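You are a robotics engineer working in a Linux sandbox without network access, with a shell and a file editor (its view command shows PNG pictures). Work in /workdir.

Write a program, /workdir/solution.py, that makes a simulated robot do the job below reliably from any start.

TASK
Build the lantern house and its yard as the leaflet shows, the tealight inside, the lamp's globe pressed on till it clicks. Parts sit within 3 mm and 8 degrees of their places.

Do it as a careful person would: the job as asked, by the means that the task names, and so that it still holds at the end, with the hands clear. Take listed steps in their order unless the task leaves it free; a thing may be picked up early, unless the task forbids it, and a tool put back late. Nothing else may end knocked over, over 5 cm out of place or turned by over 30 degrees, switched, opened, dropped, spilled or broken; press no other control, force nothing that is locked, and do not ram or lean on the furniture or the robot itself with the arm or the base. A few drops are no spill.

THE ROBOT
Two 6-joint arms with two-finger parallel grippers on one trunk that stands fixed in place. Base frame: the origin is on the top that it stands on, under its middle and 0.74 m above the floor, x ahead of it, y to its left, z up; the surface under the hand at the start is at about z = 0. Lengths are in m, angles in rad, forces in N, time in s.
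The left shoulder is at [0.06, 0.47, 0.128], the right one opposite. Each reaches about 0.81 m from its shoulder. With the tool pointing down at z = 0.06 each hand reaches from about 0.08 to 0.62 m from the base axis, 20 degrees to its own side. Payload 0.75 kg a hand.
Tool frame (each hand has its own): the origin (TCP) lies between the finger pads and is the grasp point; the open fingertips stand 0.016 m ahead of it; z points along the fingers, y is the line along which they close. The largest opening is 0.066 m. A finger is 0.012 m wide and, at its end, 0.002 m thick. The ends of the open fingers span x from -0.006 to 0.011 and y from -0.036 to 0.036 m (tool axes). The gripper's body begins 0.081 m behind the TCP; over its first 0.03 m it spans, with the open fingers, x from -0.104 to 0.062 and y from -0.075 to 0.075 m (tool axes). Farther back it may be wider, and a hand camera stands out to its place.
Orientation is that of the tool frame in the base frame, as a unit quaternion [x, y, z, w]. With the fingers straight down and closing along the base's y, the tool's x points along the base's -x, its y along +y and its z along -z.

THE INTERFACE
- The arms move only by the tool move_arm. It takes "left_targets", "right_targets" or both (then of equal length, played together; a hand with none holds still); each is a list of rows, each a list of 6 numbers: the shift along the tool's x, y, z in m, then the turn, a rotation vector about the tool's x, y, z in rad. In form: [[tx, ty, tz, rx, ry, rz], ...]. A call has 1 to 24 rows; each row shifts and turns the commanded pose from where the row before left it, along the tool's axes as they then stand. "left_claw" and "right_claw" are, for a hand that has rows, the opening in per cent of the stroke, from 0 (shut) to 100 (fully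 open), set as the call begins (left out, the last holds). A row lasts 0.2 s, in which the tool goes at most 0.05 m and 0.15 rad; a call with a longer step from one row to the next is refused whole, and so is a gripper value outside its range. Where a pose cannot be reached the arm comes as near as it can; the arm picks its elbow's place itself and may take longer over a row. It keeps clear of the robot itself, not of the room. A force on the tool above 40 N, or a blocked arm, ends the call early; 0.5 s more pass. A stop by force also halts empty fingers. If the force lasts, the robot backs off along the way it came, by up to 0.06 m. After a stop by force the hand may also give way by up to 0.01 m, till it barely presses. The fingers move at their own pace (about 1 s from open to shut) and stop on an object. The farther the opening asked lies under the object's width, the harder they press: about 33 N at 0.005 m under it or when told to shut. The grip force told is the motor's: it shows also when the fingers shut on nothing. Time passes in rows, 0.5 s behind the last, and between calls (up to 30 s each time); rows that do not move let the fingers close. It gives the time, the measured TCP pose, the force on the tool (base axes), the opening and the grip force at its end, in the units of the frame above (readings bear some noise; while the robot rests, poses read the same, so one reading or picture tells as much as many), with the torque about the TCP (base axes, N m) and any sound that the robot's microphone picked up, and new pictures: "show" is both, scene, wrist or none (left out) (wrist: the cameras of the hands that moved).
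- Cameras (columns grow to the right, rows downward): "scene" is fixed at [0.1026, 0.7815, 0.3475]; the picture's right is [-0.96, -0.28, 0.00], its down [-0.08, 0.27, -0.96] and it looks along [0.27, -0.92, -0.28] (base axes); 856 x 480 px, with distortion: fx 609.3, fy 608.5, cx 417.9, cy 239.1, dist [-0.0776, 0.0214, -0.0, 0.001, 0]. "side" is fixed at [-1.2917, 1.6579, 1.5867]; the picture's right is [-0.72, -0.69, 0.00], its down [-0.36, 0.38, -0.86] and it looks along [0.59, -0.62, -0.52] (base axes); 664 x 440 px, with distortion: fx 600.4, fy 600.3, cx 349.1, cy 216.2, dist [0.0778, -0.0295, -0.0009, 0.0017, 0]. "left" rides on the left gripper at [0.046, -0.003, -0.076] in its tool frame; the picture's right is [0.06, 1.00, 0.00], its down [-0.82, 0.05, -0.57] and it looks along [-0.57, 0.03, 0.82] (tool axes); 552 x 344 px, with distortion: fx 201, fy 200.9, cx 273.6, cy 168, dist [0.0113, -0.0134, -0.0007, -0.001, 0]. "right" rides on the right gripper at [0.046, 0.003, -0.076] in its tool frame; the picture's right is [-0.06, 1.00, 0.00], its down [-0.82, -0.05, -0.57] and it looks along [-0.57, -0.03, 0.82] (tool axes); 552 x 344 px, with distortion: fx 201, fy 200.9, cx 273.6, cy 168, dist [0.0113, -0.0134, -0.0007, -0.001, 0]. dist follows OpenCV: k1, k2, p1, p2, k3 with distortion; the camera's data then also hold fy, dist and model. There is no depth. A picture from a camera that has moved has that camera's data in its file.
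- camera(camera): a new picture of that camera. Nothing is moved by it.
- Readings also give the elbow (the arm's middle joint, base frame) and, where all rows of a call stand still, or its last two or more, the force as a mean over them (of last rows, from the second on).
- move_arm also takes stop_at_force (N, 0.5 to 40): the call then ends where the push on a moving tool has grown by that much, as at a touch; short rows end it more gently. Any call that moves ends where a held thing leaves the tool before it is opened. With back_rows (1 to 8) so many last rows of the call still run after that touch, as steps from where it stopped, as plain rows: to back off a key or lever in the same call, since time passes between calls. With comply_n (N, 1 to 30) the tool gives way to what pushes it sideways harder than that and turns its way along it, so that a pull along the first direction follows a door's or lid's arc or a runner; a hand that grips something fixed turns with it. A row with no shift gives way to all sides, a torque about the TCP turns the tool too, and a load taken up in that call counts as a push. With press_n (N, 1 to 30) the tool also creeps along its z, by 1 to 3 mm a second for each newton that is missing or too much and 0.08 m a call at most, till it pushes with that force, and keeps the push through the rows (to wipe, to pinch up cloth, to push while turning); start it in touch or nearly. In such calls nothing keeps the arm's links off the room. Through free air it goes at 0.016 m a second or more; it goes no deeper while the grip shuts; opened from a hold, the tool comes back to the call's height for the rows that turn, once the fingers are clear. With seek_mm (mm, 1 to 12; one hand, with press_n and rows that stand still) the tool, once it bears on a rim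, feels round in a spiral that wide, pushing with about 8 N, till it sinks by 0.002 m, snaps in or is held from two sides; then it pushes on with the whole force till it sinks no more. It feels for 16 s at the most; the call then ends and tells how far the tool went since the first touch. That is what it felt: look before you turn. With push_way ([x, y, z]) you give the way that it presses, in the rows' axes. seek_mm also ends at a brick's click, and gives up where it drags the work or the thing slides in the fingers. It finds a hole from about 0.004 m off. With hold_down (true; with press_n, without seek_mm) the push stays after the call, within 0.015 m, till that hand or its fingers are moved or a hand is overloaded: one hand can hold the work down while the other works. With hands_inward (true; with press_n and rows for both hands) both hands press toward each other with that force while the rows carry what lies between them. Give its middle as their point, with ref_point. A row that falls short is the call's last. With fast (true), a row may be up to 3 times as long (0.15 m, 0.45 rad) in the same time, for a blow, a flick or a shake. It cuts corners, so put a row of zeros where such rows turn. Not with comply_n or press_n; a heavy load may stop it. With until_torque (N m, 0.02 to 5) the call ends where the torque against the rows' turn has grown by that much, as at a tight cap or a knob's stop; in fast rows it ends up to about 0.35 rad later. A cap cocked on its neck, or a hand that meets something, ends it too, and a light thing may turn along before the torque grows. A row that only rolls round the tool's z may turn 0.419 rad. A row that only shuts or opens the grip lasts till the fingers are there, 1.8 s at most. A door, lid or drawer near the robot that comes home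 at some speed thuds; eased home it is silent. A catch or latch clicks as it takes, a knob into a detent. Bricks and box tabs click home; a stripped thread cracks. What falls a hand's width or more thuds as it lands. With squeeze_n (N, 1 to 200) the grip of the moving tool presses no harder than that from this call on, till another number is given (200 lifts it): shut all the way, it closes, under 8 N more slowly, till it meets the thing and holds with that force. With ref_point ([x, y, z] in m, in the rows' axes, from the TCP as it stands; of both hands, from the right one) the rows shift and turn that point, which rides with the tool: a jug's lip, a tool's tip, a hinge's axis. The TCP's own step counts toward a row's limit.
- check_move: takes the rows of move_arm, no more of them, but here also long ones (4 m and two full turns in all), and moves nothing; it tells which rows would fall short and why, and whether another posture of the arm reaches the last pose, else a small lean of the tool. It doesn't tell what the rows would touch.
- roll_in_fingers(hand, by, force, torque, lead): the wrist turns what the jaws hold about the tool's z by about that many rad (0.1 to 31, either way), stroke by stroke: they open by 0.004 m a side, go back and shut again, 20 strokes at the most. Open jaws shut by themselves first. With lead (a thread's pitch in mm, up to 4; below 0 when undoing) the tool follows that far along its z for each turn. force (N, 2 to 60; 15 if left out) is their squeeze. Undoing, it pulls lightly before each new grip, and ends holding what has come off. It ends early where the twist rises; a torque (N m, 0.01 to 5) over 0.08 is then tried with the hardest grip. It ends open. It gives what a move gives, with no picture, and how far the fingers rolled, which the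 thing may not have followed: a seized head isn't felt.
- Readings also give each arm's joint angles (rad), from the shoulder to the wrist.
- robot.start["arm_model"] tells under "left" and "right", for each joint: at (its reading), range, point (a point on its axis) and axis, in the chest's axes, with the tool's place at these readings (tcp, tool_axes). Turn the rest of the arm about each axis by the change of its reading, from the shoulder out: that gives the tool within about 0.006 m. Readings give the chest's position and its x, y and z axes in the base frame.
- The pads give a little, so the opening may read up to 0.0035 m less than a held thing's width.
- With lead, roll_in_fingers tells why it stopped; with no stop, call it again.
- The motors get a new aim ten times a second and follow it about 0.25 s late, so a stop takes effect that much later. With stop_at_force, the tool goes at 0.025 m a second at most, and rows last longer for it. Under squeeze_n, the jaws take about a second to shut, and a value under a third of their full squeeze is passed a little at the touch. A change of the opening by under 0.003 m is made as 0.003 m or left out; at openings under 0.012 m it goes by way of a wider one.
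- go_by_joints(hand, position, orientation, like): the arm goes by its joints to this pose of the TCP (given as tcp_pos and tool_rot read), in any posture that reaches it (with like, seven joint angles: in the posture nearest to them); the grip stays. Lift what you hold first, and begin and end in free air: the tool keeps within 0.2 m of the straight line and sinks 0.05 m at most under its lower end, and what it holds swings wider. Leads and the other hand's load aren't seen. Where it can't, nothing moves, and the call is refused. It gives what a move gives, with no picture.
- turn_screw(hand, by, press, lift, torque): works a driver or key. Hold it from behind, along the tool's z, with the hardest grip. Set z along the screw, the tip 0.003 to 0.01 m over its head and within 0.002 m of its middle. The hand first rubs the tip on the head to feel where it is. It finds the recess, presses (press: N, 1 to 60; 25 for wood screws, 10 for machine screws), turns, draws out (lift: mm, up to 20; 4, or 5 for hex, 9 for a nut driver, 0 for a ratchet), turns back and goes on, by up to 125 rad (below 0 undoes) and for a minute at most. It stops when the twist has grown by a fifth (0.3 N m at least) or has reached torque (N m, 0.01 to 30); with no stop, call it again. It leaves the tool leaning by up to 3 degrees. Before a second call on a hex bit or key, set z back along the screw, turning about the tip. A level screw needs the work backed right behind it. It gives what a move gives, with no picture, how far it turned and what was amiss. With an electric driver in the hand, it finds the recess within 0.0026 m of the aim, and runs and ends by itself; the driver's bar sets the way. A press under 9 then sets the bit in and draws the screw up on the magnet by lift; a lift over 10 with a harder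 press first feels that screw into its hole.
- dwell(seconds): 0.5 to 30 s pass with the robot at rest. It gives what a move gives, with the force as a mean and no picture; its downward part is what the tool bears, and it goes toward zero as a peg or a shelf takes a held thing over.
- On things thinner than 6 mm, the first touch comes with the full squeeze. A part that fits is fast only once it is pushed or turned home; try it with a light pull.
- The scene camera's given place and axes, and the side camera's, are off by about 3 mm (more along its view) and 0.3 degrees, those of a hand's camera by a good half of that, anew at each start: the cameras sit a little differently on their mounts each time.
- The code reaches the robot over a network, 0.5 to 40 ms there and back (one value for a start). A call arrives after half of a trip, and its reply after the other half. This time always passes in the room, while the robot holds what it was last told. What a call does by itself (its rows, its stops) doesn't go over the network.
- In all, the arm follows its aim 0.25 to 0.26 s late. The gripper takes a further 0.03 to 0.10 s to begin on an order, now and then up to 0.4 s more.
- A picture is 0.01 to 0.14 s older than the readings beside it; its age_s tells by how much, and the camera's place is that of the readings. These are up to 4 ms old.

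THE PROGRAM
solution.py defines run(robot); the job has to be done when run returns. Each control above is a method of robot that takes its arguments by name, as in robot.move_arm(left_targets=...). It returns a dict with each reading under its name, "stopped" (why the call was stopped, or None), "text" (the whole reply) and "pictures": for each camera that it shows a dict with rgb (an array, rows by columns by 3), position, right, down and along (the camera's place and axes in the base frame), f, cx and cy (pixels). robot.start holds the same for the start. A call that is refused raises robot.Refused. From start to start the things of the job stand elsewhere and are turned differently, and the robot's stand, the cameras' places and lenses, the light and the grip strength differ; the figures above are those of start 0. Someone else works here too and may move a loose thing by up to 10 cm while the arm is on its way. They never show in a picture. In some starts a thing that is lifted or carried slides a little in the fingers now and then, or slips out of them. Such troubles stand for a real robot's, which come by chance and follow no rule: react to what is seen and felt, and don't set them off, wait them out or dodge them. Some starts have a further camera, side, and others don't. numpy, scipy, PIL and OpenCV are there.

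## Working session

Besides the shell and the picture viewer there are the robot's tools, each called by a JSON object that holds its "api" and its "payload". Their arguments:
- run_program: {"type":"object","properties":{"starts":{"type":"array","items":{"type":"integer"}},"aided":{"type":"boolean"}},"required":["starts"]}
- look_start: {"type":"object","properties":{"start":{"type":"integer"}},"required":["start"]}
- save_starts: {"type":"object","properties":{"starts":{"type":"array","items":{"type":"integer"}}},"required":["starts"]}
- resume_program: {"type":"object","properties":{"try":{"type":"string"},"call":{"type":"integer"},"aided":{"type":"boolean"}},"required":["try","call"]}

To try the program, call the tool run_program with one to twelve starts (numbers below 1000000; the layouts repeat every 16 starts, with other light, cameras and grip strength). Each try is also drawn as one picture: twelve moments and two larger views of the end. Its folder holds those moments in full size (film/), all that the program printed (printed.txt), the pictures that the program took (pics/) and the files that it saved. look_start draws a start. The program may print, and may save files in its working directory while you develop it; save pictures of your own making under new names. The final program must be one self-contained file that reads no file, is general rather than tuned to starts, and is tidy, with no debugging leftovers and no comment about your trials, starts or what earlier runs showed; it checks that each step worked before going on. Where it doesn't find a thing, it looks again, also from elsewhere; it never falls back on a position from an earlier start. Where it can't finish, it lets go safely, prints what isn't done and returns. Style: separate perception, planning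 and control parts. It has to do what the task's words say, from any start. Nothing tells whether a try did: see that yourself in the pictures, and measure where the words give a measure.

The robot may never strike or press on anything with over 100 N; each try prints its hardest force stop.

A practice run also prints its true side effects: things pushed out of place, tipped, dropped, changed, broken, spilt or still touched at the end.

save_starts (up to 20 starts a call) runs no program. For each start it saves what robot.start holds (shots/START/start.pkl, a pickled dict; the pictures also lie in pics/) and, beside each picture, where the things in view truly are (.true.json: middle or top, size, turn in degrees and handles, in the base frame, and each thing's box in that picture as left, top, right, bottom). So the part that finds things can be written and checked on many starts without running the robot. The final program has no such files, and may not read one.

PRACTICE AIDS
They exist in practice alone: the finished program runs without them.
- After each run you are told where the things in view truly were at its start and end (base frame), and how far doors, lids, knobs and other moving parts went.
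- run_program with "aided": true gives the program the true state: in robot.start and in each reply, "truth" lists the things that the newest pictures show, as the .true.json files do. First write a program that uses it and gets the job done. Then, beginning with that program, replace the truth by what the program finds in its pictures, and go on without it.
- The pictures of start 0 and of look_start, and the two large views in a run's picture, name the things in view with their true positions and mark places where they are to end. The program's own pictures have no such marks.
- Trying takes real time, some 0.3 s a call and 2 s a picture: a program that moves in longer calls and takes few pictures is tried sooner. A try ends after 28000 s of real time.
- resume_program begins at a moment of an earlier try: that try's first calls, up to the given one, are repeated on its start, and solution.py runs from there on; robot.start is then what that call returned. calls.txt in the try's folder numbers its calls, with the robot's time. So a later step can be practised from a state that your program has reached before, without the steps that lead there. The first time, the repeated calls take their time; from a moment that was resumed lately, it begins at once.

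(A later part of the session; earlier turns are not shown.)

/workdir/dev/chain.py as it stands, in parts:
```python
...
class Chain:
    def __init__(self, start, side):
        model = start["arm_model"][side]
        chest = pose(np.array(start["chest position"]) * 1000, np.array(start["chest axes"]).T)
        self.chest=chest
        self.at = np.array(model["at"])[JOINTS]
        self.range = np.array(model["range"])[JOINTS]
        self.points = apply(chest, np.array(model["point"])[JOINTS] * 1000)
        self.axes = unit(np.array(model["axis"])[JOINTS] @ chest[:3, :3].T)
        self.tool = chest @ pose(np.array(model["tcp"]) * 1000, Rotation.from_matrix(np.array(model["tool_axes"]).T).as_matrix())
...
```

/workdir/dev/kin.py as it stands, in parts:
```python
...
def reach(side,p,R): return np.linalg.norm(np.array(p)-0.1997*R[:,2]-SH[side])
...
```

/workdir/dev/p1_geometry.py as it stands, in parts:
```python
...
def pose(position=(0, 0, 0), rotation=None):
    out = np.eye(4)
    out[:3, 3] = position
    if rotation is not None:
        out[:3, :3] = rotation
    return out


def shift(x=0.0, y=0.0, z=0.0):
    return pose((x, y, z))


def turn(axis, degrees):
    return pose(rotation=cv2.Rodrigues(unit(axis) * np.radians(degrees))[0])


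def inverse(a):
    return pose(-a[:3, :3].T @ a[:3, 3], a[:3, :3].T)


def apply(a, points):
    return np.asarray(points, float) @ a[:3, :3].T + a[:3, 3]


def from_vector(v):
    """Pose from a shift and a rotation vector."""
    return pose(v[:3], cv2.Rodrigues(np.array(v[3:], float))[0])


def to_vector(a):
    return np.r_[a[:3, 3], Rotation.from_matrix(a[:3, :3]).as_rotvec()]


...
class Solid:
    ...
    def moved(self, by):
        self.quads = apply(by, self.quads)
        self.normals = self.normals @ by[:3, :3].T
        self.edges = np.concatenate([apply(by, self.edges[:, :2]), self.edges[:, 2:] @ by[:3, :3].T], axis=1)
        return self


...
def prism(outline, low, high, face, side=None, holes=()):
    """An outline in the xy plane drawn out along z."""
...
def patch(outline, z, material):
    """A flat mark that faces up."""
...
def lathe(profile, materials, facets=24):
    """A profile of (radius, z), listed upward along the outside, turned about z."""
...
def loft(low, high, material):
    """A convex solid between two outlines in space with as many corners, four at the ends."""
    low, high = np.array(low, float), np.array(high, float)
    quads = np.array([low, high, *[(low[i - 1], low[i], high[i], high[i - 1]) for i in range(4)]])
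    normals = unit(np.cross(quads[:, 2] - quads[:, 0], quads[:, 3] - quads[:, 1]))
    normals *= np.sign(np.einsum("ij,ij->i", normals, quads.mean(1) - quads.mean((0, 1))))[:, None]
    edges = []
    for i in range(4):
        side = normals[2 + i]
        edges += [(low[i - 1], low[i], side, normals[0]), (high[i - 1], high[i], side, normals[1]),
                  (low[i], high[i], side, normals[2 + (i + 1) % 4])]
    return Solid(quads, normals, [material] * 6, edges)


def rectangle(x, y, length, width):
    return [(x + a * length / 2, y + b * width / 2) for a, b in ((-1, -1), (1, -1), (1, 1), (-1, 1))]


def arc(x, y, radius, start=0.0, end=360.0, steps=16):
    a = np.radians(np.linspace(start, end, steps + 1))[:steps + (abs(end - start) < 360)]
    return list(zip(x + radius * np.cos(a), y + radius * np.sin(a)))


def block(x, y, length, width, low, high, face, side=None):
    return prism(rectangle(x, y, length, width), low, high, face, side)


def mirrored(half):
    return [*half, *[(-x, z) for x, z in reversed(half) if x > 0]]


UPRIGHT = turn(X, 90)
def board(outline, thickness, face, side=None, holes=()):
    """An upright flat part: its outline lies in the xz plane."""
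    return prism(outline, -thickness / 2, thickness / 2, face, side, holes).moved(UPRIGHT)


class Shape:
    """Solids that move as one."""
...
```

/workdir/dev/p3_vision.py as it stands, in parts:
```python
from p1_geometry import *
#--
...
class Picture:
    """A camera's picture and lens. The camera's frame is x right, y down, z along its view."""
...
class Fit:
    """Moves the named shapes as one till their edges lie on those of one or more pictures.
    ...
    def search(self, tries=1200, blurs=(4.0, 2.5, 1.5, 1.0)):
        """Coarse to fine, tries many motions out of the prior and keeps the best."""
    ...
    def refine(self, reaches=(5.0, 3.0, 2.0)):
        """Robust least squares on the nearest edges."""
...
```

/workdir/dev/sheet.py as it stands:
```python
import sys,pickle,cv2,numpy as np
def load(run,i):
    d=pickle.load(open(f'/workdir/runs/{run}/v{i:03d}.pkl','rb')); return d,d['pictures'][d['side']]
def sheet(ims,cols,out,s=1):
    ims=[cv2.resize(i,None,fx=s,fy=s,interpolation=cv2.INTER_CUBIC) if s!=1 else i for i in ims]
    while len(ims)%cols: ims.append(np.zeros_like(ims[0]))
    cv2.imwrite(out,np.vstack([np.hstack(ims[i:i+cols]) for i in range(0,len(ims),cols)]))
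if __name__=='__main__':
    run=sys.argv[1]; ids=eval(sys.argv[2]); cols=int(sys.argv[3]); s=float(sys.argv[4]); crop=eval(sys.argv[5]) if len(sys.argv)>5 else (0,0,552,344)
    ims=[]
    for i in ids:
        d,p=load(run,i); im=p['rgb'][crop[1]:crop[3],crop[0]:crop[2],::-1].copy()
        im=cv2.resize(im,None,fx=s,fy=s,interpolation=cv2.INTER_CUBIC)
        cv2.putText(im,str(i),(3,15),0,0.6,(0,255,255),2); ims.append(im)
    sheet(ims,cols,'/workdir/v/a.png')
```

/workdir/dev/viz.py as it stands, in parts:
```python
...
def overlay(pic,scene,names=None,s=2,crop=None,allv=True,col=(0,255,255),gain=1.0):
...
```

View /workdir/v/a.png

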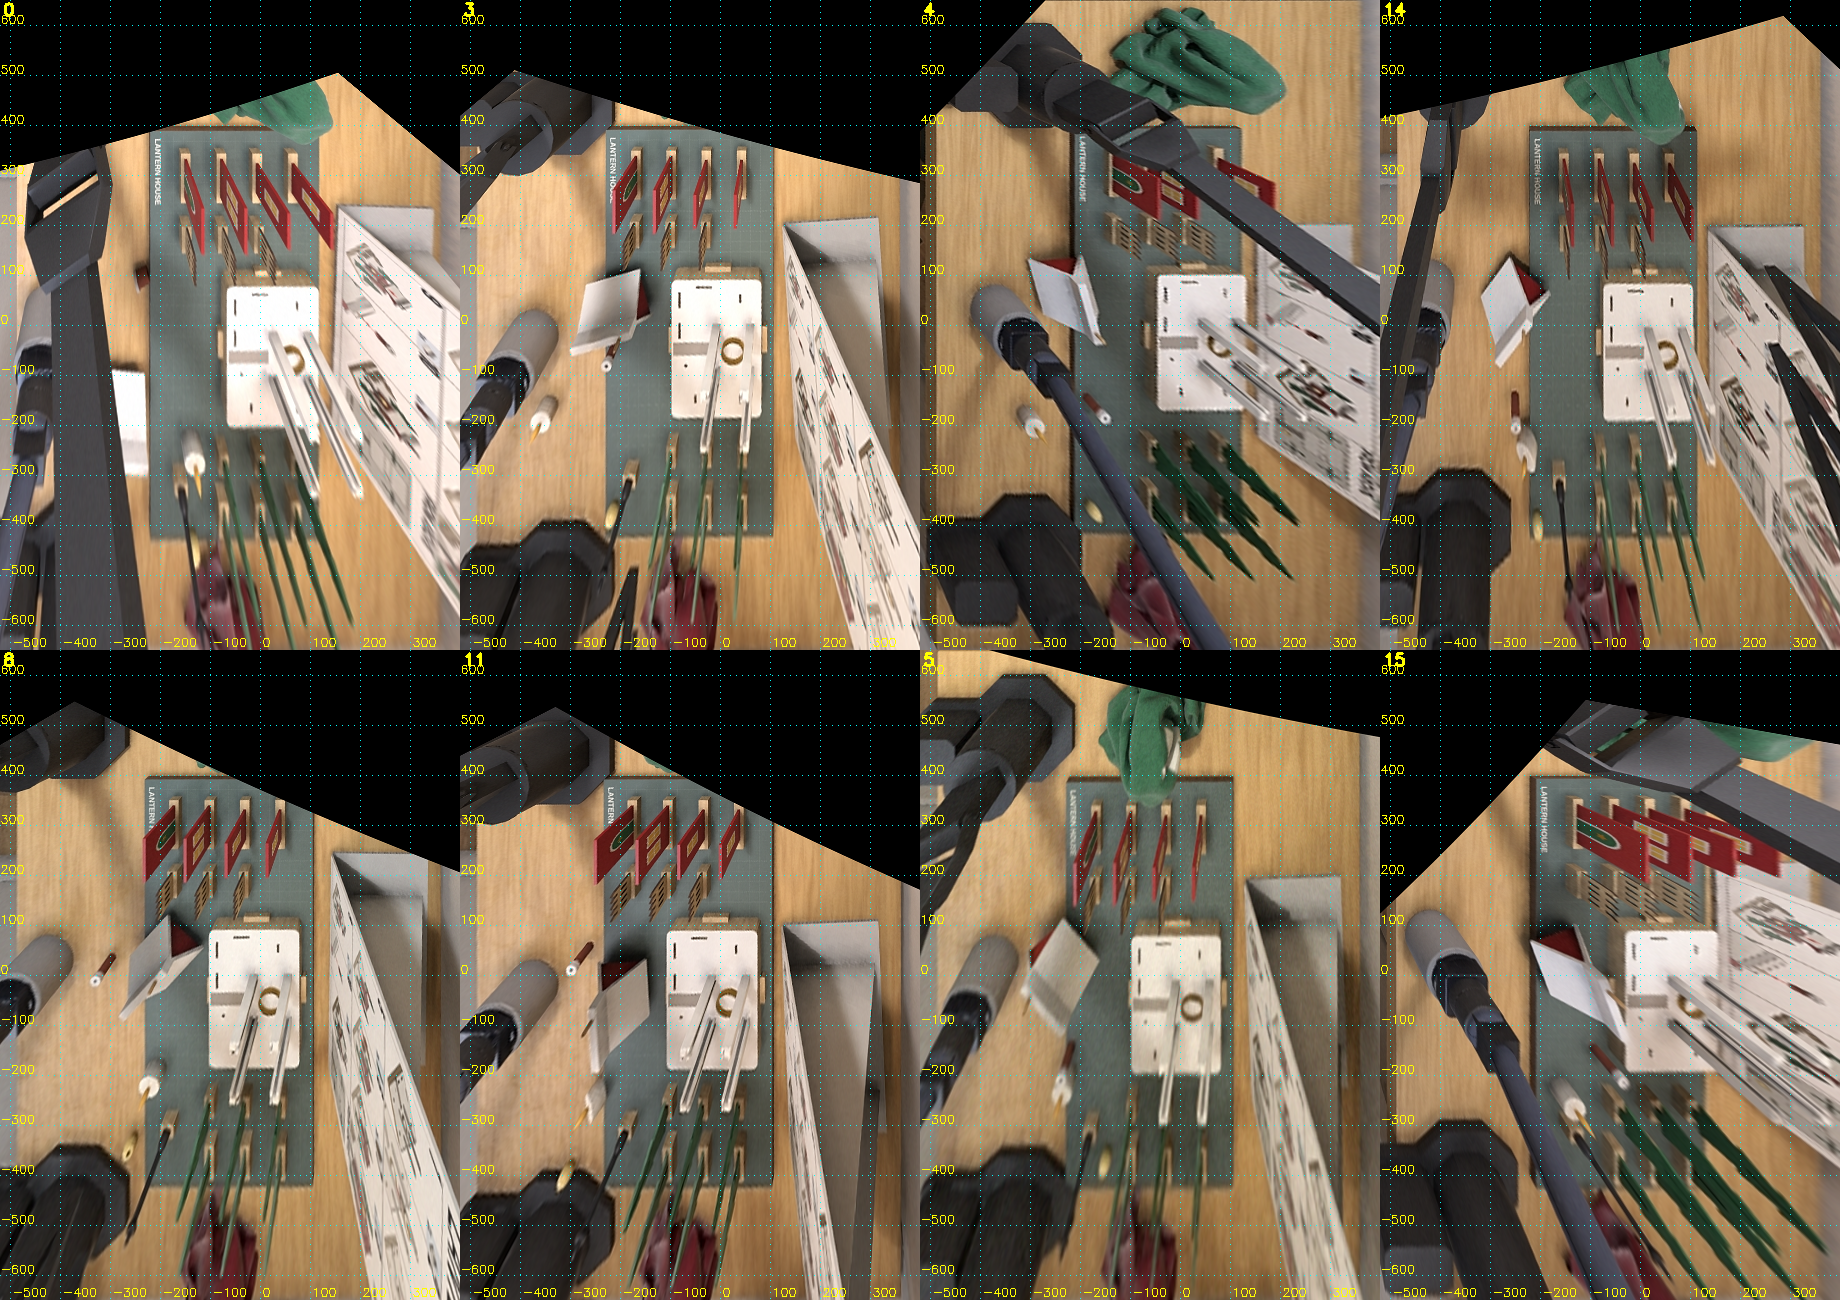

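```bash
cd /workdir/dev; cat > p2_models.py <<'E'
from p1_geometry import *
#--
# =====================================================================================
# The kit. Its frame lies on the table under the base plate's middle, x away from the path.
# =====================================================================================

MAT_TOP, HOLDER_TOP, PLATE_TOP = 9.0, 21.0, 25.0
MAT_EXTENT = ((-223.0, 107.0), (-400.0, 400.0))
SLOT_DEPTH, WALL_HEIGHT, HOUSE_X = 11.0, 64.0, 32.0
FIR_SLOTS = ((45, 95), (45, -95), (-40, -95))
FENCE_SLOTS = ((-24, 116, 0), (-70, 34, 90), (-70, 92, 90))
LAMP_HOLE = (-58, -32)
ALONG_Y = turn(Z, 90)


def wall_solids(width, windows):
    solids = [board(rectangle(0, WALL_HEIGHT / 2, width, WALL_HEIGHT), 5, "red")]
    for face in (UPRIGHT, turn(Z, 180) @ UPRIGHT):
        solids += [patch(rectangle(x, 37.8, 20.3, 24.7), 2.5, "frame").moved(face) for x in windows]
        for radius, lift, colour in () if windows else ((13.1, 2.5, "frame"), (10.6, 2.53, "door")):
            solids.append(patch([(-radius, 1), (radius, 1), *arc(0, 32.7, radius, 0, 180, 8)], lift, colour).moved(face))
    return solids


def fence_solids():
    top = [(k * 10.5 + dx, z) for k in (2, 1, 0, -1, -2) for dx, z in ((3, 33), (3, 36.7), (0, 42), (-3, 36.7), (-3, 33))]
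    gaps = [rectangle(k * 10.5, 23, 4.5, 10) for k in (-1.5, -0.5, 0.5, 1.5)]
    foot = [(-24, 11), (-15, 11), (-15, 0), (15, 0), (15, 11), (24, 11)]
    return [board(foot + top[1:-1], 4, "fence", "burnt", gaps)]


def tabbed_fir_solids():
    half = [(8, 0), (8, 17), (26, 17), (14, 41), (21, 41), (9, 63), (15, 63), (4.2, 85), (2.3, 82.6), (2.3, 47)]
    return [board(mirrored(half), 4, "fir")]


def pointed_fir_solids():
    half = [(2.3, 36), (2.3, 0), (26, 0), (14, 30), (21, 30), (9, 52), (15, 52), (1.5, 80)]
    return [board(mirrored(half), 4, "fir")]


def lamp_solids():
    return [lathe([(0, 0), (3, 0), (3, 11), (7.5, 11), (7.5, 19.5), (4.1, 28), (4.1, 72.5), (7.5, 72.5),
                   (7.5, 74.7), (2.7, 74.7), (2.7, 81), (1.2, 83), (0, 83)], "iron", 16)]


def globe_solids():
    slope = np.radians(np.linspace(-60, 90, 11))
    profile = [(0, -3), (2.8, -3), (2.8, -8.7), *zip(10.1 * np.cos(slope), 10.1 * np.sin(slope))]
    return [lathe(profile, ["hole", "hole"] + ["globe"] * 12)]


def tealight_solids():
    profile = [(0, 0), (18.5, 0), (18.5, 17.3), (2.2, 17.3), (4.2, 22), (3.2, 28.5), (0.3, 35)]
    return [lathe(profile, ["snow"] * 3 + ["flame"] * 3, 32)]


def chimney_solids():
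    profile = [(0, 6), (3.3, 6), (3.3, 0), (8, 0), (8, 21.6), (9.3, 21.6), (9.3, 26.5), (3.2, 26.5), (3.2, 21), (0, 21)]
    return [lathe(profile, ["hole", "hole", "brick", "brick", "snow", "snow", "snow", "hole", "hole"])]


def roof_solids():
    section = mirrored([(0, 38), (44.5, 4.5), (47.1, 7.8), (6.5, 39.4), (6.5, 53.2)])
    return [board(section, 108, "snow").moved(ALONG_Y),
            board([(-41, 7), (41, 7), (0, 38)], 98.6, "red").moved(ALONG_Y),
            lathe([(2.9, 53.2), (2.9, 64), (1, 66), (0, 66)], "peg", 12).moved(shift(34))]


def plate_solids():
    corners = [(74.5, 119.5), (-74.5, 119.5), (-74.5, -119.5), (74.5, -119.5)]
    outline = [p for k, (x, y) in enumerate(corners) for p in arc(x, y, 10.5, 90 * k, 90 * k + 90, 4)]
    solids = [prism(outline, MAT_TOP - PLATE_TOP, 0, "snow", "rim"), patch(arc(*LAMP_HOLE, 3.25), 0, "hole"),
              patch(rectangle(-45, 0, 74.2, 24.2), 0, "path"),
              lathe([(22.1, 0), (22.1, 4.8), (19, 4.8), (19, 0)], "brass").moved(shift(HOUSE_X))]
    solids += [patch(rectangle(x, y, 4.6, 16.6), 0, "hole") for x, y in FIR_SLOTS]
    solids += [patch(rectangle(0, 0, 30.6, 4.6), 0, "hole").moved(shift(x, y) @ turn(Z, a)) for x, y, a in FENCE_SLOTS]
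    for a, b in ((1, 1), (1, -1), (-1, 1), (-1, -1)):
        post = shift(HOUSE_X + 32 * a, 40 * b)
        solids.append(block(0, 0, 15, 15, 0, WALL_HEIGHT, "snow", "post").moved(post))
        solids += [patch(rectangle(0, 31, 5.7, 62), 7.5, "groove").moved(post @ turn(Z, facing) @ UPRIGHT)
                   for facing in (90 - 90 * b, -90 * a)]
    return [solid.moved(shift(z=PLATE_TOP)) for solid in solids]


def holder_solids():
    sizes = [(-158 + 68 * i, 320, 18, length) for i, length in enumerate((92, 92, 75, 75))] + [(-168, -260, 24, 24)]
    for i in range(3):
        sizes += [(-158 + 68 * i, 210, 18, 50), (-88 + 68 * i, -215, 18, 40), (-88 + 68 * i, -320, 18, 66)]
    cleats = [(a * 90.5, 0, 9.1, 49) for a in (-1, 1)] + [(0, a * 135.5, 49, 9.1) for a in (-1, 1)]
    return ([block(*size, MAT_TOP, HOLDER_TOP, "wood", "shade") for size in sizes]
            + [block(*size, MAT_TOP, 15.5, "wood", "shade") for size in cleats])


FIXTURES = {
    "table": Shape([patch(rectangle(-170, 0, 700, 1200), 0, "table")], 1e3),
    "mat": Shape([block(-58, 0, 329.5, 799.3, 0, MAT_TOP, "mat", "edge")], 3),
    "holders": Shape(holder_solids()),
    "plate": Shape(plate_solids()),
}

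# =====================================================================================
# The gripper, in its tool frame
# =====================================================================================


def finger_section(z, side=1):
    """The corners of a shut finger's cross-section at this z."""
    share = (FINGERTIP - z) / 62.4
    low, high, inner, outer = -1.5 - 22.3 * share, 8.6 + 12.9 * share, 6.17 * share, 1.84 + 25.2 * share
    return [(low, side * inner, z), (high, side * inner, z), (high, side * outer, z), (low, side * outer, z)]


FINGERTIP = 17.0
FINGERS = {side: Shape([loft(finger_section(-42, side), finger_section(FINGERTIP, side), "hand")], 1.0)
           for side in (1, -1)}
KNUCKLES = {side: Shape([block(0, side * 16.5, 53, 23, -60, -41, "hand"),
                         block(0, side * 16.5, 40, 24, -72, -60, "hand")], 1e3) for side in (1, -1)}
HAND_BLOCKS = ((0, 0, 56, 150, -100, -72), (-78, 0, 76, 50, -140, -80), (46, 0, 32, 36, -110, -76),
               (-5, 0, 60, 70, -225, -100))
E
cat > p4_kinematics.py <<'E'
from p3_vision import *
#--
# =====================================================================================
# Kinematics and their calibration
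# =====================================================================================

READ_JOINTS = [0, 1, 3, 4, 5, 6]
JOINT_AXES = np.array([Z, Y, Y, Z, Y, Z])


def about(axis, angle):
    """Rotation matrices about y (1) or z (2), for an array of angles."""
    i, j = (axis + 1) % 3, (axis + 2) % 3
    out = np.zeros((*np.shape(angle), 3, 3))
    out[..., axis, axis] = 1
    out[..., i, i] = out[..., j, j] = np.cos(angle)
    out[..., j, i], out[..., i, j] = np.sin(angle), -np.sin(angle)
    return out


class Chain:
    """An arm with a waist, a shoulder, an elbow and a spherical wrist, which points up at zero angles."""

    def __init__(self, start, side):
        model = start["arm_model"][side]
        chest = pose(np.array(start["chest position"]) * 1000, np.array(start["chest axes"]).T)
        carry, points, axes = chest, [], []
        for i in READ_JOINTS:
            point, axis = np.array(model["point"][i]) * 1000, np.array(model["axis"][i])
            points.append(apply(carry, point))
            axes.append(carry[:3, :3] @ axis)
            carry = carry @ pose(point) @ turn(axis, -np.degrees(model["at"][i])) @ pose(-point)
        self.signs = np.sign(np.einsum("ij,ij->i", axes, JOINT_AXES))
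        self.limits = np.sort(np.array(model["range"])[READ_JOINTS] * self.signs[:, None])
        self.shoulder = points[1]
        self.upper = (points[2] - points[1]) * (1, 0, 1)
        self.forearm = points[4][2] - points[2][2]
        self.hand = apply(carry, np.array(model["tcp"]) * 1000)[2] - points[4][2]
        self.straight = np.arctan2(self.upper[0], self.upper[2])

    def links(self, q):
        """The tool's pose, and a point on each joint's axis and that axis, for an array of postures."""
        q = np.asarray(q, float)
        rotation, point, points, axes = np.eye(3), self.shoulder + np.zeros((*q.shape[:-1], 3)), [], []
        for i, link in enumerate((0 * Z, self.upper, self.forearm * Z, 0 * Z, 0 * Z, self.hand * Z)):
            rotation = rotation @ about(int(JOINT_AXES[i].argmax()), q[..., i])
            points.append(point)
            axes.append(rotation @ JOINT_AXES[i])
            point = point + rotation @ link
        tool = np.zeros((*q.shape[:-1], 4, 4))
        tool[..., :3, :3], tool[..., :3, 3], tool[..., 3, 3] = rotation, point, 1
        return tool, np.stack(points, -2), np.stack(axes, -2)

    def forward(self, q):
        return self.links(q)[0]

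    def solve(self, tool):
        """The posture, with the wrist bent forward, for an array of poses; not a number out of reach."""
        wrist = tool[..., :3, 3] - self.hand * tool[..., :3, 2] - self.shoulder
        out, up, upper = np.hypot(wrist[..., 0], wrist[..., 1]), wrist[..., 2], np.linalg.norm(self.upper)
        with np.errstate(invalid="ignore"):
            bend = np.arccos((out ** 2 + up ** 2 - upper ** 2 - self.forearm ** 2) / (2 * upper * self.forearm))
        waist = np.arctan2(wrist[..., 1], wrist[..., 0])
        shoulder = np.arctan2(out, up) - self.straight - np.arctan2(self.forearm * np.sin(bend),
                                                                    upper + self.forearm * np.cos(bend))
        elbow = bend + self.straight
        rest = np.swapaxes(about(2, waist) @ about(1, shoulder + elbow), -1, -2) @ tool[..., :3, :3]
        return np.stack([waist, shoulder, elbow, np.arctan2(rest[..., 1, 2], rest[..., 0, 2]),
                         np.arccos(np.clip(rest[..., 2, 2], -1, 1)),
                         np.arctan2(rest[..., 2, 1], -rest[..., 2, 0])], -1)

    def loads(self, q):
        """Roughly the torque, in N m, that the arm's weight puts on each joint."""
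        tool, points, axes = self.links(q)
        hand = tool[..., :3, 3] + tool[..., :3, :3] @ np.array([-10, 0, -100])
        masses = ((1, 0.8, 0.3 * points[..., 1, :] + 0.7 * points[..., 2, :]),
                  (2, 0.7, 0.45 * points[..., 2, :] + 0.55 * points[..., 4, :]),
                  (4, 0.35, 0.7 * points[..., 4, :] + 0.3 * tool[..., :3, 3]), (5, 0.7, hand))
        torque = sum((np.arange(6) <= last) * np.sum(np.cross(centre[..., None, :] - points, -kg * Z) * axes, -1)
                     for last, kg, centre in masses)
        return 0.00981 * torque


def spread_of(mm, degrees):
    return np.diag(np.r_[np.broadcast_to(mm, 3), np.radians(np.broadcast_to(degrees, 3))] ** 2.0)


class Calibration:
    """Where an arm truly is in the kit's frame, learnt from where its camera finds itself.

    The unknowns are the pose of the arm's base, each joint's offset and give under load, and
    the camera's pose on the hand.
    """

    NOISE = spread_of(0.3, 0.07)

    def __init__(self, chain, base, mount):
        self.chain, self.first_base, self.first_mount = chain, base, mount
        self.prior = np.diag(np.r_[8, 8, 3, np.radians([0.4, 0.4, 1, 1, 1, 1, 2, 2, 2]),
                                   np.radians([0.01, 0.06, 0.12, 0.35, 0.35, 0.1]),
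                                   0.5, 0.5, 0.7, np.radians([0.2] * 3)] ** -2.0)
        self.spread = np.linalg.inv(self.prior)
        self.postures, self.cameras, self.weights = [], [], []
        self._take(np.zeros(24))

    def _take(self, unknowns):
        self.unknowns = unknowns
        pivot = pose(self.chain.shoulder)
        self.base = self.first_base @ pivot @ from_vector(unknowns[:6]) @ inverse(pivot)
        self.mount = self.first_mount @ from_vector(unknowns[18:])

    def _error(self, q):
        return self.unknowns[6:12] + self.unknowns[12:18] * self.chain.loads(q)

    def links(self, q):
        """The true tool pose and joint places at these readings."""
        tool, points, axes = self.chain.links(q + self._error(q))
        return self.base @ tool, apply(self.base, points), axes @ self.base[:3, :3].T

    def tool(self, q):
        return self.links(q)[0]

    def solve(self, tool):
        """The readings at which the tool truly has these poses."""
        q = self.chain.solve(inverse(self.base) @ tool)
        return q - self._error(q - self.unknowns[6:12])

    def slopes(self, q):
        """The camera's poses, and how each moves in its own frame with the unknowns."""
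        tool, points, axes = self.links(q)
        camera = tool @ self.mount
        base_axes = np.broadcast_to(self.base[:3, :3].T, (len(q), 3, 3))
        axes, points = np.concatenate([base_axes, axes], 1), np.concatenate([points[:, :3] * 0 + points[:, :1], points], 1)
        turns = np.concatenate([np.cross(axes, camera[:, None, :3, 3] - points) @ camera[:, :3, :3],
                                axes @ camera[:, :3, :3]], 2)
        shifts = np.concatenate([base_axes @ camera[:, :3, :3], 0 * base_axes], 2)
        columns = [shifts, turns, turns[:, 3:] * self.chain.loads(q)[..., None], np.tile(np.eye(6), (len(q), 1, 1))]
        return camera, np.concatenate(columns, 1).transpose(0, 2, 1)

    def expect(self, q):
        """The camera's pose at these readings, and its covariance in its own frame."""
        (camera,), (slope,) = self.slopes(q[None])
        return camera, slope @ self.spread @ slope.T + self.NOISE

    def learn(self, q, camera, spread):
        self.postures.append(q)
        self.cameras.append(camera)
        self.weights.append(np.linalg.inv(spread + self.NOISE))
        for _ in range(3):
            expected, slopes = self.slopes(np.array(self.postures))
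            apart = np.linalg.inv(expected) @ np.array(self.cameras)
            off = np.c_[apart[:, :3, 3], Rotation.from_matrix(apart[:, :3, :3]).as_rotvec()]
            misfit = np.einsum("ni,nij,nj->n", off, self.weights, off) if _ else np.zeros(len(off))
            weighted = (self.weights / (1 + misfit / 12)[:, None, None]) @ slopes
            self.spread = np.linalg.inv(self.prior + np.einsum("nij,nik->jk", slopes, weighted))
            self._take(self.unknowns + self.spread @ (np.einsum("nij,ni->j", weighted, off) - self.prior @ self.unknowns))
E
sed -i 's/^from p1_geometry import \*/from p2_models import */' p3_vision.py
cat > t19.py <<'E'
from p4_kinematics import *
from viz import *
import pickle,time
np.set_printoptions(precision=2,suppress=True,linewidth=200)
W=pickle.load(open('W.pkl','rb')); K=shift(422,-34)
def read_pose(d,s): return pose(np.array(d[s+'_tcp_pos'])*1000,Rotation.from_quat(d[s+'_tool_rot']).as_matrix())
def fingers(W,w): 
    sc={}
    for k in (1,-1): sc['finger%d'%k]=(FINGERS[k],W@shift(0,k*w/2)); sc['knuckle%d'%k]=(KNUCKLES[k],W@shift(0,k*w/2))
    return sc
cals={}
for run,k in (('004_start0',0),('005_start8',8)):
  st=pickle.load(open(f'../shots/{k}/start.pkl','rb'))
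  for s in ('left','right'):
    C=Chain(st,s); pic=Picture(st['pictures'][s]); M=inverse(read_pose(st,s))@pic.told
    f=Fit([(pic,fingers(inverse(M),66),inverse(M))],['finger1','finger-1'],spread_of(2,0.2),blind=('knuckle1','knuckle-1')).search().refine()
    print('finger',to_vector(f.motion)*[1,1,1,57,57,57],f.match,np.sqrt(np.diag(f.spread))*[1,1,1,57,57,57]); M=inverse(f.motion)@M
    cal=Calibration(C,inverse(K),M); cals[run,s]=cal
    for (r,i),w in W.items():
        if r!=run or i>47: continue
        d,p=load(r,i)
        if d['side']!=s: continue
        q=C.solve(read_pose(d,s)); assert np.abs(q-np.array(d[s+'_joint angles'])[READ_JOINTS]*C.signs).max()<0.02,(q,d[s+'_joint angles'])
        cam=inverse(w@K); e,S=cal.expect(q); print(i,to_vector(inverse(e)@cam)*[1,1,1,57,57,57],np.sqrt(np.diag(S))*[1,1,1,57,57,57]) if run[2]=='5' or i%3==0 else 0
        cal.learn(q,cam,spread_of(0.15,0.04))
    print(cal.unknowns*np.r_[1,1,1,[57.3]*15,1,1,1,57,57,57]); print(np.abs(cal.solve(cal.tool(q))-q).max()*1000)
ims=[]
for i in (0,1,2,4):
    d=pickle.load(open(f'../runs/005_start8/v{i:03d}.pkl','rb')); pic=Picture(d['pictures']['scene']); cal=cals['005_start8','left']
    T=W['shot',8]@K@cal.tool(cal.chain.solve(read_pose(d,'left'))); sc=fingers(T,d['left_grip_width']*1000); sc['b']=(Shape([block(*b,'hand') for b in HAND_BLOCKS]),T)
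    ims.append(overlay(pic,sc,s=2,crop=(220,50,700,460),gain=1.6,col=(0,0,255)))
sheet(ims,2,'../v/a.png')
E
python3 t19.py
```

```text
finger [-1.37 -0.59 -1.52  0.03  0.04  0.2 ] 0.9748427672955975 [0.09 0.08 0.24 0.14 0.15 0.11]
0 [-4.41 -3.15 -2.33 -1.48 -0.31 -1.14] [11.08 14.31 14.93  2.14  2.44  2.53]
3 [-0.04 -0.23  0.11 -0.13  0.08  0.04] [0.5  0.75 0.56 0.11 0.12 0.11]
6 [ 0.28  0.36 -0.28  0.16  0.01 -0.18] [0.44 0.48 0.48 0.13 0.1  0.1 ]
9 [-0.01  0.46  0.18  0.09 -0.    0.  ] [0.38 0.42 0.38 0.09 0.08 0.08]
12 [ 0.08  0.17  0.18  0.03 -0.    0.13] [0.45 0.41 0.39 0.09 0.09 0.09]
15 [ 0.14 -0.48  0.05 -0.03  0.06 -0.03] [0.47 0.42 0.44 0.09 0.1  0.1 ]
18 [-0.33  0.03 -0.2   0.02  0.17 -0.02] [0.36 0.39 0.38 0.08 0.08 0.09]
21 [-0.48  0.09  0.24  0.08  0.15 -0.  ] [0.37 0.35 0.35 0.09 0.08 0.08]
[-4.78 -0.97 -0.09  0.13 -0.21 -0.04 -0.04  0.16 -0.03  0.56 -1.44 -0.96  0.   -0.01  0.03 -0.15 -0.25  0.    0.11  0.36 -0.7  -0.17 -0.03 -0.05]
0.004066399716950997
finger [ 0.06 -1.9   1.28  0.01 -0.03 -0.05] 0.9056603773584906 [0.09 0.08 0.25 0.14 0.15 0.1 ]
27 [ 0.13 -0.35  0.07  0.03 -0.17 -0.13] [1.37 0.9  0.75 0.14 0.24 0.19]
30 [ 0.02  0.1  -0.27 -0.07  0.07  0.  ] [0.41 0.62 0.49 0.11 0.1  0.1 ]
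33 [-0.16  0.37 -0.08 -0.03 -0.08 -0.15] [0.4  0.42 0.4  0.1  0.1  0.1 ]
36 [-0.34 -0.1   0.12 -0.16  0.05 -0.02] [0.38 0.37 0.38 0.09 0.09 0.09]
39 [ 0.33 -0.16  0.1   0.05 -0.07 -0.14] [0.35 0.38 0.36 0.09 0.08 0.08]
42 [ 0.34  0.11  0.02  0.07 -0.08 -0.09] [0.43 0.42 0.37 0.09 0.09 0.08]
45 [ 0.22 -0.02 -0.15  0.02 -0.   -0.12] [0.46 0.43 0.44 0.09 0.1  0.11]
[-5.04 -1.74 -0.55  0.04 -0.11 -0.41 -0.41 -0.04  0.43  2.51 -1.52  1.25  0.    0.01 -0.09 -0.01 -0.08 -0.   -0.05  0.31 -0.92 -0.07  0.07  0.07]
0.020826196274637
finger [-2.29  0.58  3.01  0.09 -0.04  0.05] 0.9748427672955975 [0.1  0.08 0.26 0.14 0.14 0.1 ]
11 [ 5.32  2.65 -4.45  2.15  0.88 -4.48] [15.4  11.28 11.7   2.57  2.12  2.41]
12 [-1.5  -0.38 -0.26 -0.01 -0.39 -0.4 ] [1.13 0.81 1.08 0.2  0.35 0.34]
13 [ 1.    2.42  0.97 -0.23 -0.32 -0.18] [0.91 2.44 1.17 0.26 0.27 0.21]
14 [-0.29 -0.82  0.65 -0.03  0.11 -0.11] [0.64 0.59 0.47 0.12 0.14 0.13]
15 [ 0.71 -0.47 -0.06 -0.15 -0.02  0.05] [0.56 0.51 0.47 0.14 0.13 0.14]
16 [-0.39  1.15 -0.06  0.22  0.01  0.03] [0.49 0.46 0.46 0.11 0.1  0.11]
17 [ 0.23  0.83  0.29  0.08 -0.01 -0.04] [0.36 0.42 0.41 0.1  0.1  0.09]
18 [ 1.17 -0.06 -0.81  0.03 -0.27 -0.13] [0.45 0.4  0.45 0.11 0.1  0.1 ]
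[ 7.26  3.62  0.27  0.03  0.29  0.23  0.23 -0.24 -0.46 -2.29  2.2  -3.29  0.   -0.    0.02 -0.06 -0.13 -0.    0.18  0.4  -1.01 -0.19 -0.04 -0.1 ]
0.0020967242690961285
finger [-1.39  0.77  2.46  0.04  0.05 -0.14] 0.9573170731707317 [0.09 0.08 0.25 0.14 0.14 0.1 ]
19 [ 3.57  0.85 -0.71 -3.8   2.44  0.63] [15.16 10.39 12.38  2.56  2.28  2.27]
20 [ 1.22 -1.19 -0.34 -0.29 -0.18 -0.38] [1.1  2.01 1.49 0.22 0.33 0.26]
21 [-0.47  0.02 -0.69 -0.05  0.01  0.06] [0.54 0.53 0.51 0.11 0.19 0.15]
22 [-0.38  0.19 -0.8   0.08  0.09 -0.02] [0.52 0.48 0.46 0.13 0.12 0.12]
23 [ 0.72  0.05  1.2   0.05 -0.2   0.14] [0.52 0.47 0.46 0.13 0.12 0.11]
24 [ 0.05  0.28  1.01  0.1  -0.04 -0.12] [0.74 0.66 0.55 0.14 0.11 0.1 ]
25 [-0.46 -0.25  0.88  0.12 -0.09 -0.02] [0.46 0.49 0.45 0.11 0.1  0.1 ]
26 [-0.01 -0.27 -0.98  0.17 -0.08 -0.08] [0.49 0.47 0.44 0.12 0.11 0.1 ]
27 [-0.08  1.55  0.17  0.08  0.03  0.03] [0.44 0.43 0.39 0.1  0.1  0.09]
[-8.59 -2.32 -1.79 -0.06  0.05 -0.5  -0.5  -0.33 -0.27  3.15 -2.29 -1.58  0.   -0.01  0.03  0.15 -0.22  0.    0.3   0.3  -1.11 -0.2   0.13  0.03]
0.002324202612088294
```

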